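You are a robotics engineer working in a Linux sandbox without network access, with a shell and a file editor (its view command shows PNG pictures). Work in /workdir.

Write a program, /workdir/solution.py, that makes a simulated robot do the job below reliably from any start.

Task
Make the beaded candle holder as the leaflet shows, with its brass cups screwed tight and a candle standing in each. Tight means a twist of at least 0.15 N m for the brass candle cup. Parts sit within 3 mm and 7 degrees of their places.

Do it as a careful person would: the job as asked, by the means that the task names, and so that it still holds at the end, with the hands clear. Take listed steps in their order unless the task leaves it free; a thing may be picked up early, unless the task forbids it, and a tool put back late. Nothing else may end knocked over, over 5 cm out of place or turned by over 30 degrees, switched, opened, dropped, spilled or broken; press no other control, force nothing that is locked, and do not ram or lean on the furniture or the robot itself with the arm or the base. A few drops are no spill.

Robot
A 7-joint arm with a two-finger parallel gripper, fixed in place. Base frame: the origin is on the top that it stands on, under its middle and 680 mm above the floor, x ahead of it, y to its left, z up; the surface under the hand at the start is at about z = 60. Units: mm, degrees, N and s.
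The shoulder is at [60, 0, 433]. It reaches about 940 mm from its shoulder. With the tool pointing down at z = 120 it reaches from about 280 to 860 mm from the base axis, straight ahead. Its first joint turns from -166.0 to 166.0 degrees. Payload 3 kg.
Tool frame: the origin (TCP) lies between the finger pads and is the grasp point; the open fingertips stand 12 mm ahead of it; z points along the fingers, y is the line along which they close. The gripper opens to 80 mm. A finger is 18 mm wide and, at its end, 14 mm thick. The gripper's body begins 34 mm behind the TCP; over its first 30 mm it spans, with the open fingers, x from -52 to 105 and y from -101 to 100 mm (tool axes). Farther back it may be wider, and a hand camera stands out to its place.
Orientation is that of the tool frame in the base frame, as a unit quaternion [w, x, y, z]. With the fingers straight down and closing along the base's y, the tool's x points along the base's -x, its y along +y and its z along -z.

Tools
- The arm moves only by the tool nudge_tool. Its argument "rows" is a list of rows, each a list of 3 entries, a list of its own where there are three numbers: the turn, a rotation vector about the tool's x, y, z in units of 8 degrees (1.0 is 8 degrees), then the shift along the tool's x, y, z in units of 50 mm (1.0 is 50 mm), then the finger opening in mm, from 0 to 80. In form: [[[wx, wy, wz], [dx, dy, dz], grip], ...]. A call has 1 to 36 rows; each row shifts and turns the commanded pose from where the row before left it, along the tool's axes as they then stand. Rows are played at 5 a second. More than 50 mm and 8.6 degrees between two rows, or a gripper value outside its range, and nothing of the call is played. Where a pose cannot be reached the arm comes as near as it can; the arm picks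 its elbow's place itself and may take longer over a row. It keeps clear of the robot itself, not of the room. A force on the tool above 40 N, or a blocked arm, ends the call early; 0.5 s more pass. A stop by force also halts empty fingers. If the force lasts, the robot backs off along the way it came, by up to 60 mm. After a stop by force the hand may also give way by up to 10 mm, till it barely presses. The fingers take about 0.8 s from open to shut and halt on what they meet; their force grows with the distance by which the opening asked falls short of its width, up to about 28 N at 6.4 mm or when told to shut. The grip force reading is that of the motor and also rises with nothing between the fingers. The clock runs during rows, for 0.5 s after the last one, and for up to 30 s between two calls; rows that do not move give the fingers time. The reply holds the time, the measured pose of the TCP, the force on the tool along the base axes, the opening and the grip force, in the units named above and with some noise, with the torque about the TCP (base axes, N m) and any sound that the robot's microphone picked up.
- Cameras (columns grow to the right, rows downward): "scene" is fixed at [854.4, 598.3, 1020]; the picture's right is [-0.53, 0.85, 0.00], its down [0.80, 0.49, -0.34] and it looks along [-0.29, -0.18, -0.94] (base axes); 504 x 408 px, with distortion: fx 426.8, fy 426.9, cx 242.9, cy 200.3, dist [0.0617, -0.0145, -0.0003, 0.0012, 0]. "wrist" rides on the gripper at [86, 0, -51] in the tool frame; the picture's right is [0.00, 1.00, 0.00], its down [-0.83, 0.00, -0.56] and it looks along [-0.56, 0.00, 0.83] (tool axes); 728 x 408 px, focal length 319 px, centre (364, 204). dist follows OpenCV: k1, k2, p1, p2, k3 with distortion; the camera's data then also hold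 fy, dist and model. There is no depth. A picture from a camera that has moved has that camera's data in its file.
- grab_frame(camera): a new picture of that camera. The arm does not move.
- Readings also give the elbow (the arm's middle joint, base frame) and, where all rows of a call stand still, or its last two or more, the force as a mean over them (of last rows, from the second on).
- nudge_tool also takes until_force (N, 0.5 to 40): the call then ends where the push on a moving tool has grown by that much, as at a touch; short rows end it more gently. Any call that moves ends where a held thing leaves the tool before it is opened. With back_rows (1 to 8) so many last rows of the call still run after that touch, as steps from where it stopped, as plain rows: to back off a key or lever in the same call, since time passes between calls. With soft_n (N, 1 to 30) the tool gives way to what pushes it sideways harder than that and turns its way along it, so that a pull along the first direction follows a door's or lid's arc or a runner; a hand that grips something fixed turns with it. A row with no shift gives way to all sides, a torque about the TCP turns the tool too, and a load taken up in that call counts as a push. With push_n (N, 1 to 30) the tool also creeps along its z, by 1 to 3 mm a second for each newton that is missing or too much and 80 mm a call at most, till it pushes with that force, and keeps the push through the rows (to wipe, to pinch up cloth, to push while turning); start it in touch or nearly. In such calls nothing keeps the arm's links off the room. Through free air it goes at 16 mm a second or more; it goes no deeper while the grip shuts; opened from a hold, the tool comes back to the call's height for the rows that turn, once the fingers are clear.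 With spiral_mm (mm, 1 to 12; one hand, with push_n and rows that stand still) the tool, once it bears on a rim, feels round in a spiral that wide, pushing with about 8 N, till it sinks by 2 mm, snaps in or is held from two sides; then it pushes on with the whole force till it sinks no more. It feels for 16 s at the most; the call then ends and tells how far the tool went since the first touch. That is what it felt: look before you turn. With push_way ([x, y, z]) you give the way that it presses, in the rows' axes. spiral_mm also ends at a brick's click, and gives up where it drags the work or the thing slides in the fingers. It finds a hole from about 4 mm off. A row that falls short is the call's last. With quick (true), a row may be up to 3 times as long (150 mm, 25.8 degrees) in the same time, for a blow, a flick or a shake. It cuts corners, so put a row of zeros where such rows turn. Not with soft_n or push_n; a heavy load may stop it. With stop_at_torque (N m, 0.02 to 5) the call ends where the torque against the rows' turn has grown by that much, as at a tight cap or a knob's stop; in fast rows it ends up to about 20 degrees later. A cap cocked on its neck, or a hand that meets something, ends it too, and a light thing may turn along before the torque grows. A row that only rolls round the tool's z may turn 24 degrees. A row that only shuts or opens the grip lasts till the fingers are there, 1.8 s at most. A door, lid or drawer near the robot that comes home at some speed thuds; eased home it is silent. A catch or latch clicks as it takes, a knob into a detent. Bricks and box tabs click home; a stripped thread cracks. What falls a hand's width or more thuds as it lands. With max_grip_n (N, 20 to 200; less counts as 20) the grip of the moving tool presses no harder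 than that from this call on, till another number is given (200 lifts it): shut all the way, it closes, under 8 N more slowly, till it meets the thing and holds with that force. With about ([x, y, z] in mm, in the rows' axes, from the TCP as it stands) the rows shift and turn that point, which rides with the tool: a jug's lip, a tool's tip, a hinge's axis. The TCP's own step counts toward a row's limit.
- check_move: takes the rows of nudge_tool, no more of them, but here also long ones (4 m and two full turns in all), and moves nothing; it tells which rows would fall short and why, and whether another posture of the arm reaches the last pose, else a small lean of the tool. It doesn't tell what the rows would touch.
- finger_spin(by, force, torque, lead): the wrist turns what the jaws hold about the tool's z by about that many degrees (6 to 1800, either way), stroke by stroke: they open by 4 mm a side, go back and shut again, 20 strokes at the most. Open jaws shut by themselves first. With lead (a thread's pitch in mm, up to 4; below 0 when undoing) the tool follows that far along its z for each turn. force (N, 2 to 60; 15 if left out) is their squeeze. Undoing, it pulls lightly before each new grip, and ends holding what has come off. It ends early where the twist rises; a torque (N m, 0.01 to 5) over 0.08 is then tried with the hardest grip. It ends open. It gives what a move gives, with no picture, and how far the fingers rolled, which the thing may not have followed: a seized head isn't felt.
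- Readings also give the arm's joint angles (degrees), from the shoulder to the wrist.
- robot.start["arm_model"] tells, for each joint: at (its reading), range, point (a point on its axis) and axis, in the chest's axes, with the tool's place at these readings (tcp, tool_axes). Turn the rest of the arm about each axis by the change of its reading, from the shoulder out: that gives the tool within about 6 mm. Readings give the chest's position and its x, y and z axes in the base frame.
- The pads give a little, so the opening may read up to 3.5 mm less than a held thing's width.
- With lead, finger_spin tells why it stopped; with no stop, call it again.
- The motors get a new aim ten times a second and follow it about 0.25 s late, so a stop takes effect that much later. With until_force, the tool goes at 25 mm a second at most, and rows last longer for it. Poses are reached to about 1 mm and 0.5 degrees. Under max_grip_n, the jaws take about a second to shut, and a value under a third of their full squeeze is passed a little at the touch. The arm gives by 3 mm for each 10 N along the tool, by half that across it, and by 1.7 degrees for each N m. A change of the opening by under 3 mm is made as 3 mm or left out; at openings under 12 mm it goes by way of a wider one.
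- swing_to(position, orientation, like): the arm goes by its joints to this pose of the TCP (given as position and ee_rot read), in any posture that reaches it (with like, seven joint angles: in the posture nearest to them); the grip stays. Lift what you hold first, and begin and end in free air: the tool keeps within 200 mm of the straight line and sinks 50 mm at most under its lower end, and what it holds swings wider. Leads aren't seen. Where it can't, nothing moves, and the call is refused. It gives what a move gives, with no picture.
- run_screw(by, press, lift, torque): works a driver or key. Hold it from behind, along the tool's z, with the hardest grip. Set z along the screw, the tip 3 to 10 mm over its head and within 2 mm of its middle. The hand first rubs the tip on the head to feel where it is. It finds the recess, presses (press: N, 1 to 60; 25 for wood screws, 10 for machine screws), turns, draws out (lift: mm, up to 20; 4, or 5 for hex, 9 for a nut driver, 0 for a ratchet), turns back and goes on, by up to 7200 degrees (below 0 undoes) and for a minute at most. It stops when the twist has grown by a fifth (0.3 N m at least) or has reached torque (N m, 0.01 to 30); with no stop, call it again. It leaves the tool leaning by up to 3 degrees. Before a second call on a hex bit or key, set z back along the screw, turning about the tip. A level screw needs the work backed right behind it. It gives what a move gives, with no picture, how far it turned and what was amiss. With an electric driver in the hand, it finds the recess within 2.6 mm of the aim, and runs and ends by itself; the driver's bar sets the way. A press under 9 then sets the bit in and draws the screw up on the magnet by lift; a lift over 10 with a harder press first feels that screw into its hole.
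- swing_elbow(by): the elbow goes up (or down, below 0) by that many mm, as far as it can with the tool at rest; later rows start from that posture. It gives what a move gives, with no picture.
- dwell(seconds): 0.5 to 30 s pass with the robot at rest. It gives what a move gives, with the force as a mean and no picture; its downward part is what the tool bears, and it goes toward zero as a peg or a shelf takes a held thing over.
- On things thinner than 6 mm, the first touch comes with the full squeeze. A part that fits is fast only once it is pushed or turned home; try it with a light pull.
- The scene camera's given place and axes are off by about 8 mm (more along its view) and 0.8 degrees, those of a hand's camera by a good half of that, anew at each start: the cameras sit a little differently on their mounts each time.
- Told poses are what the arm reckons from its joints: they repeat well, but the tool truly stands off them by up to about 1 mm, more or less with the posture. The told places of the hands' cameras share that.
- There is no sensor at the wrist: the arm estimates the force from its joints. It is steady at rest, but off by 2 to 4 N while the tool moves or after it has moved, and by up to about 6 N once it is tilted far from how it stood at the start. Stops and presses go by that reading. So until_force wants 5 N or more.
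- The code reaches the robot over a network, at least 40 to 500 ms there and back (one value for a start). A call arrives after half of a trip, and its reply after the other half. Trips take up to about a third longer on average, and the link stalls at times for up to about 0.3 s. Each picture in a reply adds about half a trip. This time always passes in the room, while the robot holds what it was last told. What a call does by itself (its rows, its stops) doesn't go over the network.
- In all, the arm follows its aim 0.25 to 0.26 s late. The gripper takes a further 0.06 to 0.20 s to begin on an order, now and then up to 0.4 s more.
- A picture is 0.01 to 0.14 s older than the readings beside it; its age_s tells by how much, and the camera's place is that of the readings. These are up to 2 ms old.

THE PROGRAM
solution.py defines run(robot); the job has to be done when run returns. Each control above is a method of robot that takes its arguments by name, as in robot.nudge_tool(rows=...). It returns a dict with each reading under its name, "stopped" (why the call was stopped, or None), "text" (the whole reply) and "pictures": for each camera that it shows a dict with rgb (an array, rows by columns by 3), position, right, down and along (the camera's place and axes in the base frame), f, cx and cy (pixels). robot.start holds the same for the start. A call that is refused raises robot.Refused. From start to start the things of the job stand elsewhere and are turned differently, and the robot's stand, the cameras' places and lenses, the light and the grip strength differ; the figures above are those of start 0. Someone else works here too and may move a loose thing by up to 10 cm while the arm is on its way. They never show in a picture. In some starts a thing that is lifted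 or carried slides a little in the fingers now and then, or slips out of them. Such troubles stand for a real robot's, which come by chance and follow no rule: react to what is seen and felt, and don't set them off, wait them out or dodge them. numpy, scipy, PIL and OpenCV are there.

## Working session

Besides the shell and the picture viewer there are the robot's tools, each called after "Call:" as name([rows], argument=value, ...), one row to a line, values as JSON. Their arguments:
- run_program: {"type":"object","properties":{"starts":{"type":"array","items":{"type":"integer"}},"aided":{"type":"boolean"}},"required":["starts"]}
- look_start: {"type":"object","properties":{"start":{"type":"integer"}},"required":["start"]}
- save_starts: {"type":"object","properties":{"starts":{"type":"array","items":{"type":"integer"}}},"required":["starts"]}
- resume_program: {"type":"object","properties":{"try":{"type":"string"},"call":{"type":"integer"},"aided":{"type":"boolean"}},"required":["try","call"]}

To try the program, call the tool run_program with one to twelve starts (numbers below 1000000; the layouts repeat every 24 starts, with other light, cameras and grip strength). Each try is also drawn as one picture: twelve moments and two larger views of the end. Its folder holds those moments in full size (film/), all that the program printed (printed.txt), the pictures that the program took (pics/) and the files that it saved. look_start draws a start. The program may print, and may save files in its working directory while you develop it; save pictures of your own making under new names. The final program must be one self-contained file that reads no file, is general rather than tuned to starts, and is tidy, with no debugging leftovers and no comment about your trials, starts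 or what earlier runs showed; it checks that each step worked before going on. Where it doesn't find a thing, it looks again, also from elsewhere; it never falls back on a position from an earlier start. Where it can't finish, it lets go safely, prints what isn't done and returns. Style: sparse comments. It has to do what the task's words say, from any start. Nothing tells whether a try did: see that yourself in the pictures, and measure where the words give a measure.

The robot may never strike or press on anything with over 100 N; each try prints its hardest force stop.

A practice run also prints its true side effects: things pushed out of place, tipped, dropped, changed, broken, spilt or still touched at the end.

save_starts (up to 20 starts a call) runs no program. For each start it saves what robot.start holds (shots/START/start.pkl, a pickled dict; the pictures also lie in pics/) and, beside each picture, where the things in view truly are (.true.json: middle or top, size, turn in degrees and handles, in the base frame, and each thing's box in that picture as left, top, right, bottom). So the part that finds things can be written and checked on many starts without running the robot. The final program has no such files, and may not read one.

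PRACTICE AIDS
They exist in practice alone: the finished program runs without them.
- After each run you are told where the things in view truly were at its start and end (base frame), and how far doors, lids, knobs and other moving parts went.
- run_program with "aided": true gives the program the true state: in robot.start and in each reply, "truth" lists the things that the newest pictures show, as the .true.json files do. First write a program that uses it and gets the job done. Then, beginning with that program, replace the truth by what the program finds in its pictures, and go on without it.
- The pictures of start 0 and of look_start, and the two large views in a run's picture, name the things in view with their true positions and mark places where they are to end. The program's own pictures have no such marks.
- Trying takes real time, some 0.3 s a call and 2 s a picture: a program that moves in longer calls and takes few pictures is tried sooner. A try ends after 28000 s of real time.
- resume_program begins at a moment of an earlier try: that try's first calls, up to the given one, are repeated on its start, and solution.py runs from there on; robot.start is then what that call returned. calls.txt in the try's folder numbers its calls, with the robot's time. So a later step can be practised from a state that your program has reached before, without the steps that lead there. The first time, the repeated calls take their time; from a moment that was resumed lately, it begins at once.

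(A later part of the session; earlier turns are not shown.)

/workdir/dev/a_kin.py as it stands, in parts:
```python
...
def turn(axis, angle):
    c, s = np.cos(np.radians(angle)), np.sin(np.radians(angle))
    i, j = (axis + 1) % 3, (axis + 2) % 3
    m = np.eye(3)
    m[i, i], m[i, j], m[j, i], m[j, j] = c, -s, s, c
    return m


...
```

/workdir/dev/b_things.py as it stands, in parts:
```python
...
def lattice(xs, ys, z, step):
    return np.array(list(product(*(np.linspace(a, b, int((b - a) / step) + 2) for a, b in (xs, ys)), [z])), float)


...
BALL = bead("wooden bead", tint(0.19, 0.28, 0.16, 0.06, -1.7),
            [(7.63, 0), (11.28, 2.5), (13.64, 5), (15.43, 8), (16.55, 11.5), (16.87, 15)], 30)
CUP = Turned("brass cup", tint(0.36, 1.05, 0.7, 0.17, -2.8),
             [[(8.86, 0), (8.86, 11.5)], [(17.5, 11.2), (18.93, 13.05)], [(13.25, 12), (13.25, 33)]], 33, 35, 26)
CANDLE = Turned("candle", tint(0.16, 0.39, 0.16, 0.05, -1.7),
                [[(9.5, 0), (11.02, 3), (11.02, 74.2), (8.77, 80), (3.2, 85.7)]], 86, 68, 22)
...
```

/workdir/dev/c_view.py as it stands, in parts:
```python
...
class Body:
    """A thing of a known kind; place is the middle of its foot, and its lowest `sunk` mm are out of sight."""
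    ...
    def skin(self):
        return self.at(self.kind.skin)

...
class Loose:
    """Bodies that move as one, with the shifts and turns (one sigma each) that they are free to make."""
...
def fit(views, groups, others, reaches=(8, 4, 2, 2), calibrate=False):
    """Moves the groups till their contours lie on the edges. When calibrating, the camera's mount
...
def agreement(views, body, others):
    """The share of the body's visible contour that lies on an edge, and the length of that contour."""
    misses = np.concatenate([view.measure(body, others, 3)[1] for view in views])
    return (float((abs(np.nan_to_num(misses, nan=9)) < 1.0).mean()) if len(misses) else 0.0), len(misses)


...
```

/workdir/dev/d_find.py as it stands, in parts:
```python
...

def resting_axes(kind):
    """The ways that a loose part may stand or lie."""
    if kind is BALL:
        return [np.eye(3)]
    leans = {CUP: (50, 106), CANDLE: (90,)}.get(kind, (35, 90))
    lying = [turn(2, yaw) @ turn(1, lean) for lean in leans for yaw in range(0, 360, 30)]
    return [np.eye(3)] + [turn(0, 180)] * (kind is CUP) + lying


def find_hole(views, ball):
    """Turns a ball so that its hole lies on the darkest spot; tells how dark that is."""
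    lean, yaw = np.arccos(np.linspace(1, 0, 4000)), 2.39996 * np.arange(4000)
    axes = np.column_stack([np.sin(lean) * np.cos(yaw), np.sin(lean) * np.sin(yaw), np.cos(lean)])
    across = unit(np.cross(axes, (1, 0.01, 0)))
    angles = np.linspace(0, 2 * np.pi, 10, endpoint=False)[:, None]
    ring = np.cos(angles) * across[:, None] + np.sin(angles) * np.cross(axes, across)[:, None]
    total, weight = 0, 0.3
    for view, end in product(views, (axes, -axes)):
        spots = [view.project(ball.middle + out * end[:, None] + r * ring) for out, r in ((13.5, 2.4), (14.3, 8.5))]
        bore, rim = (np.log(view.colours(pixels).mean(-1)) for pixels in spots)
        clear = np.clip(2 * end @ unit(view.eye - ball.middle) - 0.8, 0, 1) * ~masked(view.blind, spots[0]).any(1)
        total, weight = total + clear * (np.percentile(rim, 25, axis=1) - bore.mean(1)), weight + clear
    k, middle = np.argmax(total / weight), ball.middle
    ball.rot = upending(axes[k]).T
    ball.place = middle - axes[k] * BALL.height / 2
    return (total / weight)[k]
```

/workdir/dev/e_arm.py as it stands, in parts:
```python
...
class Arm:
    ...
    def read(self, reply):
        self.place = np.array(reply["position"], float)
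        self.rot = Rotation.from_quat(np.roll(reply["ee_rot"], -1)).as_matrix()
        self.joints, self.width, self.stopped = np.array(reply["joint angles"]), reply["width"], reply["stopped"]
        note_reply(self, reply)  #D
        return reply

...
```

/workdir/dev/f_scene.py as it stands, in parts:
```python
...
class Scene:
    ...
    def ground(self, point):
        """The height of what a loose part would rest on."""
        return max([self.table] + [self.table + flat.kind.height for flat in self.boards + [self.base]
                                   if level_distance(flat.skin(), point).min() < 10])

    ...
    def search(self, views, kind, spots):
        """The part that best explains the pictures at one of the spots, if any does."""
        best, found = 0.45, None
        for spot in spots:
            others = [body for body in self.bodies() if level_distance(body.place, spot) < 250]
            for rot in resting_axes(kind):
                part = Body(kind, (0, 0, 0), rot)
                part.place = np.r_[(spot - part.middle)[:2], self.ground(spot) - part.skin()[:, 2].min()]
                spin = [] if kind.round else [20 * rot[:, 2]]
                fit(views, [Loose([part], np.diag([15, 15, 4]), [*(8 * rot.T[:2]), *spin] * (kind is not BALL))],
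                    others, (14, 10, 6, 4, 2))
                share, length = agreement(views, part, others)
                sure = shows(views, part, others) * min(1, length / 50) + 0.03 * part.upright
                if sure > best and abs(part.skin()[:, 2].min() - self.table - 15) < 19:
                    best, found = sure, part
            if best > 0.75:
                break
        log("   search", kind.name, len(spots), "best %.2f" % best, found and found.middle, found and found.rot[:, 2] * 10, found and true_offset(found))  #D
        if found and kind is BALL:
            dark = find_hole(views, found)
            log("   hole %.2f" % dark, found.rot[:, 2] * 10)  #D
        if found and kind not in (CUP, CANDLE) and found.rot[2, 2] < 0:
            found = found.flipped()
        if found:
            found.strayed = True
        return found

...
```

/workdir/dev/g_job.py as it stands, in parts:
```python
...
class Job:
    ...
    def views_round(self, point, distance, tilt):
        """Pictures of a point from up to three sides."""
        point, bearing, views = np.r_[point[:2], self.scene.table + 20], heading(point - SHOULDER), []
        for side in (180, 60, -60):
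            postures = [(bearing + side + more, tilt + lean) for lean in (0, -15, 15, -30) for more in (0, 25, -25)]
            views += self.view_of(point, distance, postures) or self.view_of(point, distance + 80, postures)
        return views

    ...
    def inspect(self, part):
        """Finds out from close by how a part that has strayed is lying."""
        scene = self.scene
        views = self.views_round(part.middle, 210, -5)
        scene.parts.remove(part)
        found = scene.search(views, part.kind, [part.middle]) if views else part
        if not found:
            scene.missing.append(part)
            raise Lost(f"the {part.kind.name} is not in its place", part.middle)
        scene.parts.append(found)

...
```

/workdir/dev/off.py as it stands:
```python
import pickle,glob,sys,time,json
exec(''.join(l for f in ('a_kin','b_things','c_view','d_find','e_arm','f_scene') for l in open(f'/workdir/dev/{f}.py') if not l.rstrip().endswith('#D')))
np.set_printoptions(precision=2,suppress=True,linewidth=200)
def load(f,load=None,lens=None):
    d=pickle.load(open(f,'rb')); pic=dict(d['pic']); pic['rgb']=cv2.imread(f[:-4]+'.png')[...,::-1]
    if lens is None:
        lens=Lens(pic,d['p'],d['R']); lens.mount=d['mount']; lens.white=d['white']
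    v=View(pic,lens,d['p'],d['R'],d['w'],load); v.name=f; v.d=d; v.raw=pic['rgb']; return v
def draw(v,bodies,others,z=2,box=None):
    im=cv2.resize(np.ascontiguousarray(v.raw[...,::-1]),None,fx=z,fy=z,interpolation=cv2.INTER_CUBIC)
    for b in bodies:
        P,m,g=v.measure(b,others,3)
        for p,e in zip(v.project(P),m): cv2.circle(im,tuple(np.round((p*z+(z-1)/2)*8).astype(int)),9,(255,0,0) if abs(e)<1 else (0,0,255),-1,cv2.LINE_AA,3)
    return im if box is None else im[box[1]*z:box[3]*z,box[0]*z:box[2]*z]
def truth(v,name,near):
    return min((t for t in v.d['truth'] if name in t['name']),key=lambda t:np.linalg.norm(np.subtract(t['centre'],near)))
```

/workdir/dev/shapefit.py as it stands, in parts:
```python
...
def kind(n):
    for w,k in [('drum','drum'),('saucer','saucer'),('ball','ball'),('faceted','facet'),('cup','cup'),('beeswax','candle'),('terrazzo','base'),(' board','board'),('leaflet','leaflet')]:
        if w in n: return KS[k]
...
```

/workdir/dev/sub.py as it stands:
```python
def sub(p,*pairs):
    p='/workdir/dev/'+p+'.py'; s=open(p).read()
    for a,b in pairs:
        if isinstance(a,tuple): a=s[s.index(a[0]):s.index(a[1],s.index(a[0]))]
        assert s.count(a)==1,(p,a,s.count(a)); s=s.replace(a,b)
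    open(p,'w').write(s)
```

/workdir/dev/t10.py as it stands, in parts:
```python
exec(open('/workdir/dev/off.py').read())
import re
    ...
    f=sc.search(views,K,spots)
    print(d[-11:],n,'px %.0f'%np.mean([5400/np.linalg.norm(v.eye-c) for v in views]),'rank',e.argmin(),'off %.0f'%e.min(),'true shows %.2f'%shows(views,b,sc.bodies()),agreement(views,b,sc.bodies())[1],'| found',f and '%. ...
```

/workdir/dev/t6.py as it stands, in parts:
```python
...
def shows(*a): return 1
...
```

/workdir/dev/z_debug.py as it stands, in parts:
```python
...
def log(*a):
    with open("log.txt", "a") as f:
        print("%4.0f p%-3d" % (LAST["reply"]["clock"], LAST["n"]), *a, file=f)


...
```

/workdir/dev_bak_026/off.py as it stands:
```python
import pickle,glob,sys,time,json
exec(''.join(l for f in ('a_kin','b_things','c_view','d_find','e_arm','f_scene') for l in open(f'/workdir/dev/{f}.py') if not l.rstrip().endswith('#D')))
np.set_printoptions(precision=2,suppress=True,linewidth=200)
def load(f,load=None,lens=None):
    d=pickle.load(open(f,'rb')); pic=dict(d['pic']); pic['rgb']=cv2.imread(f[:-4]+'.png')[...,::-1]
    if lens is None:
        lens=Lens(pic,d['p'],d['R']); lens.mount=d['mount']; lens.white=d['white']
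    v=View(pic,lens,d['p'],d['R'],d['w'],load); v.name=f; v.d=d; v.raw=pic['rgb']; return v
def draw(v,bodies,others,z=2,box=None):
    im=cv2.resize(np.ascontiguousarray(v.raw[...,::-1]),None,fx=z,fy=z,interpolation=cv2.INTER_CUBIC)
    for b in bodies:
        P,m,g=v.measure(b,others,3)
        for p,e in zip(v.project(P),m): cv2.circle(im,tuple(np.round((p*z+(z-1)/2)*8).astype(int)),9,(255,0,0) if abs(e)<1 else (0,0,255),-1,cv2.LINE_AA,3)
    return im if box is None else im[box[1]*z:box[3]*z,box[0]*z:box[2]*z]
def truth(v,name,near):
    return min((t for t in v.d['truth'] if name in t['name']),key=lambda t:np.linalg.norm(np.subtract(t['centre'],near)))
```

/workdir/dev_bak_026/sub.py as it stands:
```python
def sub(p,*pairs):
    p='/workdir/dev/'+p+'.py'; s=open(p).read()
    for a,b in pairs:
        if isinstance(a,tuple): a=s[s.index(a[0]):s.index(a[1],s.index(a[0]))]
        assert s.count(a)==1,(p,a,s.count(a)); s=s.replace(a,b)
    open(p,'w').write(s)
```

```bash
cd /workdir && cat > /tmp/ed.py <<'EOF'
import sys; sys.path.insert(0,'/workdir/dev')
from sub import sub
sub('d_find',(("def resting_axes(","def find_hole("),'''def guesses(kind):
    """The ways that a loose part may stand or lie, each with an offset from the spot where it seems to be."""
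    if kind is BALL:
        return [(np.eye(3), offset) for offset in lattice((-14, 14), (-14, 14), 0, 8)]
    leans = {CUP: (50, 106), CANDLE: (90,)}.get(kind, (35, 90))
    lying = [turn(2, yaw) @ turn(1, lean) for lean in leans for yaw in range(0, 360, 30)]
    return [(rot, 0) for rot in [np.eye(3)] + [turn(0, 180)] * (kind is CUP) + lying]


'''))
sub('f_scene',(("            for rot in resting_axes(kind):","                share, length"),'''            for rot, offset in guesses(kind):
                part = Body(kind, (0, 0, 0), rot)
                part.place = np.r_[(spot + offset - part.middle)[:2], self.ground(spot) - part.skin()[:, 2].min()]
                if kind is BALL:
                    fit(views, [Loose([part], np.diag([6, 6, 1.5]))], others, (5, 3, 2, 2))
                else:
                    turns = [*(8 * rot.T[:2])] + [20 * rot[:, 2]] * (not kind.round)
                    fit(views, [Loose([part], np.diag([15, 15, 4]), turns)], others, (14, 10, 6, 4, 2))
'''),("""                share, length = agreement(views, part, others)
                sure = shows(views, part, others) * min(1, length / 50) + 0.03 * part.upright
""","""                sure = shows(views, part, others) * min(1, agreement(views, part, others)[1] / 50) + 0.03 * part.upright
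"""),("        log(\"   search\"","        self.best = best  #D\n        log(\"   search\""))
sub('g_job',("views = self.views_round(part.middle, 210, -5)","views = self.views_round(part.middle, 210, 10 if part.kind is BALL else -5)"))
sub('t10',("'| found',","'| found %.2f'%sc.best,"),("exec(open('/workdir/dev/off.py').read())","exec(open('/workdir/dev/off.py').read().replace(\"if not l.rstrip().endswith('#D')\",\"if not l.rstrip().endswith('#D') or 'self.best' in l\"))"))
EOF
python3 /tmp/ed.py; python3 dev/t10.py wooden | cut -c5- > /tmp/a.txt & (cd /workdir; for w in yellow beeswax brass; do python3 dev/t10.py $w | sed -E 's/true shows [0-9.]+ [0-9]+//' | cut -c5-; echo; done > /tmp/b.txt 2>&1); wait; cat /tmp/a.txt; echo; cat /tmp/b.txt
```

```text
start28 50 px 15 rank 0 off 15 true shows 0.83 108 | found 0.89 1.5 tilt 62/60 1s
start28 53 px 11 rank 0 off 10 true shows 0.75 73 | found 0.78 1.3 tilt 61/60 1s
start28 56 px 11 rank 3 off 229 true shows 0.00 0 | found 0.45 None None 4s
start28 59 px 10 rank 2 off 237 true shows 0.00 0 | found 0.45 None None 4s
start28 62 px 9 rank 0 off 21 true shows 0.70 47 | found 0.61 1.1 tilt 59/60 3s
start28 65 px 11 rank 0 off 11 true shows 0.69 72 | found 0.77 1.0 tilt 64/60 1s
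start28 68 px 25 rank 0 off 7 true shows 0.69 159 | found 0.71 0.8 tilt 60/60 5s
start28 115 px 15 rank 0 off 11 true shows 0.71 105 | found 0.76 1.3 tilt 57/84 1s
start28 118 px 11 rank 0 off 7 true shows 0.71 72 | found 0.80 1.5 tilt 63/84 1s
start28 121 px 25 rank 1 off 10 true shows 0.71 158 | found 0.72 1.3 tilt 86/84 4s
start28 125 px 16 rank 0 off 5 true shows 0.74 103 | found 0.82 1.1 tilt 74/96 1s
start28 128 px 25 rank 0 off 0 true shows 0.75 157 | found 0.77 0.9 tilt 89/96 1s
start33 35 px 15 rank 0 off 5 true shows 0.91 112 | found 0.94 1.5 tilt 60/64 1s
start33 38 px 26 rank 1 off 7 true shows 0.81 165 | found 0.85 0.6 tilt 60/64 1s
start33 85 px 16 rank 0 off 5 true shows 0.97 105 | found 1.00 0.4 tilt 62/60 1s
start33 88 px 26 rank 4 off 7 true shows 0.79 165 | found 0.85 1.1 tilt 57/60 2s
start36 35 px 15 rank 0 off 5 true shows 0.53 108 | found 0.69 2.1 tilt 2/180 5s
start36 38 px 25 rank 4 off 5 true shows 0.70 158 | found 0.74 1.9 tilt 2/180 3s
start36 45 px 25 rank 3 off 5 true shows 0.65 157 | found 0.73 1.8 tilt 0/180 3s
start36 52 px 25 rank 3 off 5 true shows 0.60 158 | found 0.71 1.8 tilt 2/180 3s
start36 109 px 16 rank 0 off 0 true shows 0.93 105 | found 0.97 1.3 tilt 3/180 1s
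start36 112 px 26 rank 0 off 0 true shows 0.97 162 | found 1.01 1.5 tilt 0/180 1s
start38 42 px 16 rank 0 off 11 true shows 0.56 100 | found 0.68 1.8 tilt 5/180 7s
start38 45 px 24 rank 0 off 5 true shows 0.75 153 | found 0.75 1.7 tilt 2/180 6s
start38 99 px 14 rank 2 off 10 true shows 0.59 107 | found 0.60 2.9 tilt 51/84 5s
start38 102 px 24 rank 2 off 14 true shows 0.69 153 | found 0.75 1.6 tilt 79/84 7s
start38 106 px 16 rank 0 off 11 true shows 0.65 99 | found 0.68 1.0 tilt 73/84 8s
start38 109 px 11 rank 0 off 11 true shows 0.54 69 | found 0.61 1.1 tilt 74/84 5s
start38 112 px 10 rank 0 off 10 true shows 0.67 72 | found 0.75 1.0 tilt 83/84 1s
start38 115 px 10 rank 0 off 14 true shows 0.69 74 | found 0.75 1.8 tilt 80/84 5s
start38 118 px 24 rank 0 off 11 true shows 0.49 154 | found 0.50 1.3 tilt 82/84 5s
start38 121 px 16 rank 0 off 11 true shows 0.67 99 | found 0.66 1.6 tilt 80/84 5s
start38 124 px 11 rank 0 off 11 true shows 0.68 69 | found 0.77 1.1 tilt 75/84 1s
start38 127 px 24 rank 0 off 11 true shows 0.43 153 | found 0.51 1.7 tilt 83/84 4s

start28 95 px 16 rank 0 off 5  | found 0.71 2.7 tilt 1/0 3s
start28 98 px 25 rank 0 off 5  | found 0.70 0.6 tilt 32/0 2s
start33 65 px 16 rank 0 off 5  | found 0.69 1.9 tilt 1/136 3s
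start33 68 px 26 rank 0 off 5  | found 0.64 1.2 tilt 35/136 2s
start36 82 px 16 rank 0 off 0  | found 0.82 1.8 tilt 1/45 1s
start36 85 px 25 rank 0 off 0  | found 0.74 1.4 tilt 39/45 3s
start36 92 px 25 rank 0 off 0  | found 0.76 1.5 tilt 38/45 1s
start38 72 px 16 rank 0 off 0  | found 0.78 1.2 tilt 1/0 1s
start38 75 px 24 rank 0 off 0  | found 0.70 3.0 tilt 30/0 3s
start38 79 px 15 rank 0 off 0  | found 0.74 1.0 tilt 1/0 1s
start38 82 px 24 rank 0 off 5  | found 0.69 1.4 tilt 4/0 1s

start28 210 px 18 rank 0 off 0  | found 0.91 0.8 tilt 0/0 1s
start28 213 px 29 rank 0 off 5  | found 0.82 0.6 tilt 0/0 1s
start28 220 px 18 rank 0 off 5  | found 0.88 1.1 tilt 0/0 1s
start28 223 px 29 rank 0 off 5  | found 0.87 0.7 tilt 0/0 1s
start28 230 px 16 rank 1 off 5  | found 0.62 1.2 tilt 90/90 4s
start28 233 px 25 rank 0 off 7  | found 0.77 0.6 tilt 90/90 1s
start36 156 px 19 rank 0 off 5  | found 0.80 1.3 tilt 0/0 1s
start36 159 px 31 rank 0 off 0  | found 0.90 0.7 tilt 0/0 1s
start36 166 px 19 rank 0 off 0  | found 0.96 1.5 tilt 0/0 1s
start36 169 px 31 rank 0 off 0  | found 0.59 1.1 tilt 0/0 4s
start36 176 px 18 rank 0 off 5  | found 0.91 2.0 tilt 0/0 1s
start36 179 px 29 rank 0 off 5  | found 0.77 0.9 tilt 0/0 1s

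start28 135 px 16 rank 0 off 0  | found 0.86 0.8 tilt 50/51 2s
start28 138 px 25 rank 0 off 0  | found 0.92 0.6 tilt 50/51 2s
start28 145 px 15 rank 0 off 0  | found 0.86 1.2 tilt 51/51 2s
start28 148 px 20 rank 1 off 11  | found 0.92 189.0 tilt 107/51 1s
start28 152 px 16 rank 0 off 0  | found 0.85 0.7 tilt 49/51 2s
start28 155 px 24 rank 1 off 0  | found 0.92 86.3 tilt 51/51 1s
start28 162 px 16 rank 0 off 0  | found 0.96 0.5 tilt 50/51 2s
start28 165 px 25 rank 0 off 0  | found 0.91 0.8 tilt 51/51 2s
start28 169 px 16 rank 0 off 0  | found 0.92 0.8 tilt 53/52 2s
start28 172 px 25 rank 0 off 0  | found 0.86 0.6 tilt 52/52 2s
start28 200 px 16 rank 0 off 0  | found 0.90 3.1 tilt 2/0 2s
start28 203 px 25 rank 0 off 0  | found 0.86 2.3 tilt 1/0 2s
start33 95 px 17 rank 0 off 5  | found 0.92 1.2 tilt 53/52 2s
start33 98 px 28 rank 0 off 0  | found 0.80 1.8 tilt 53/52 2s
start33 105 px 16 rank 0 off 5  | found 0.77 0.8 tilt 105/107 2s
start33 108 px 26 rank 0 off 0  | found 0.81 0.8 tilt 108/107 1s
start33 115 px 16 rank 0 off 0  | found 0.86 1.6 tilt 105/107 1s
start33 118 px 25 rank 0 off 0  | found 0.83 1.7 tilt 105/107 2s
start33 146 px 16 rank 0 off 0  | found 0.87 1.4 tilt 51/51 2s
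start33 149 px 25 rank 0 off 0  | found 0.79 1.6 tilt 49/51 2s
start36 119 px 16 rank 0 off 0  | found 0.85 1.1 tilt 50/51 2s
start36 122 px 26 rank 0 off 0  | found 0.85 1.3 tilt 51/51 2s
start36 126 px 16 rank 0 off 0  | found 0.85 1.2 tilt 51/51 2s
start36 129 px 25 rank 0 off 5  | found 0.91 1.5 tilt 51/51 2s
start36 146 px 16 rank 0 off 0  | found 0.83 4.4 tilt 178/0 2s
start36 149 px 26 rank 0 off 0  | found 0.87 1.5 tilt 1/0 2s
start38 134 px 16 rank 0 off 5  | found 0.72 3.8 tilt 178/0 7s
start38 137 px 25 rank 0 off 7  | found 0.61 2.2 tilt 3/0 9s
start38 144 px 16 rank 0 off 5  | found 0.74 1.2 tilt 55/56 7s
start38 147 px 24 rank 0 off 5  | found 0.66 1.6 tilt 56/56 9s
start38 154 px 16 rank 0 off 5  | found 0.80 2.8 tilt 1/0 1s
start38 157 px 25 rank 0 off 5  | found 0.66 1.8 tilt 2/0 8s
```

```bash
cd /workdir; ls; wc -l dev/*.py; cat build.py; cat rep.sh
```

```text
build.py
crop.py
dev
dev_bak_026
mont.py
pics
rep.sh
rep2.sh
runs
shots
solution.py
start0
v
   194 dev/a_kin.py
    96 dev/b_things.py
   262 dev/c_view.py
    13 dev/col2.py
    33 dev/colours.py
    98 dev/d_find.py
    25 dev/e1.py
     5 dev/e2.py
    12 dev/e3.py
    17 dev/e4.py
    14 dev/e5.py
    14 dev/e6.py
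    31 dev/e7.py
    86 dev/e_arm.py
   371 dev/f_scene.py
   436 dev/g_job.py
    15 dev/hand.py
    23 dev/kin0.py
    17 dev/layouts.py
    45 dev/lib0.py
    53 dev/lib1.py
    84 dev/meas.py
    33 dev/meas2.py
    16 dev/off.py
    56 dev/shapefit.py
    59 dev/shapefit2.py
     6 dev/sub.py
    17 dev/t1.py
    43 dev/t10.py
     9 dev/t2.py
    26 dev/t3.py
    11 dev/t4.py
    20 dev/t5.py
    60 dev/t6.py
    27 dev/t7.py
    17 dev/t8.py
    41 dev/t9.py
    32 dev/t_reach.py
    34 dev/x_drop.py
    36 dev/z_debug.py
  2487 total
import sys,re
final='final' in sys.argv
mods=['a_kin','b_things','c_view','d_find','e_arm','f_scene','g_job']+([] if final else ['z_debug','x_drop'])
s=''.join(open(f'/workdir/dev/{m}.py').read() for m in mods)
if final: s=''.join(l for l in s.splitlines(True) if not l.rstrip().endswith('#D')).replace('[:LAST_STEP]','')
for a in sys.argv[1:]:
    if '=' in a: s+='\n'+a+'\n'
compile(s,'solution.py','exec'); open('/workdir/solution.py','w').write(s); print(len(s.splitlines()),'lines')
#!/bin/bash
# rep.sh RUN : compact report
for d in runs/$1_start*; do echo "== $d $(cat $d/printed.txt | tail -1 | cut -c1-150)"; L=$d/log.txt
grep -E "LOST|STOP|SOUND|drawn|rematch|search|hole|REFUSED|VIA|POSTURE|caught|FAILED|Error" $L | cut -c1-150 | head -${2:-14}
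echo -n " put: "; grep " put " $L | sed -E 's/.*put \(([^)]*)\) sunk ([-0-9.]+) of ([0-9]+).*/\2\/\3/' | tr '\n' ' '; echo
echo -n " seen: "; grep " seen " $L | sed -E 's/.*seen ([0-9.]+) \[ *[-0-9.]+ +[-0-9.]+ +([-0-9.]+) *\].*/\1:\2/; s/^0\././' | tr '\n' ' '; echo
echo -n " spin: "; grep " spin " $L | awk '{printf "%s%s ", $5, ($6=="None"?"":"T")}'; echo -n " yaw: "; grep " seen " $L | awk '{print $NF}' | sed -n '1p;8,$p' | tr '\n' ' '; echo
done
```

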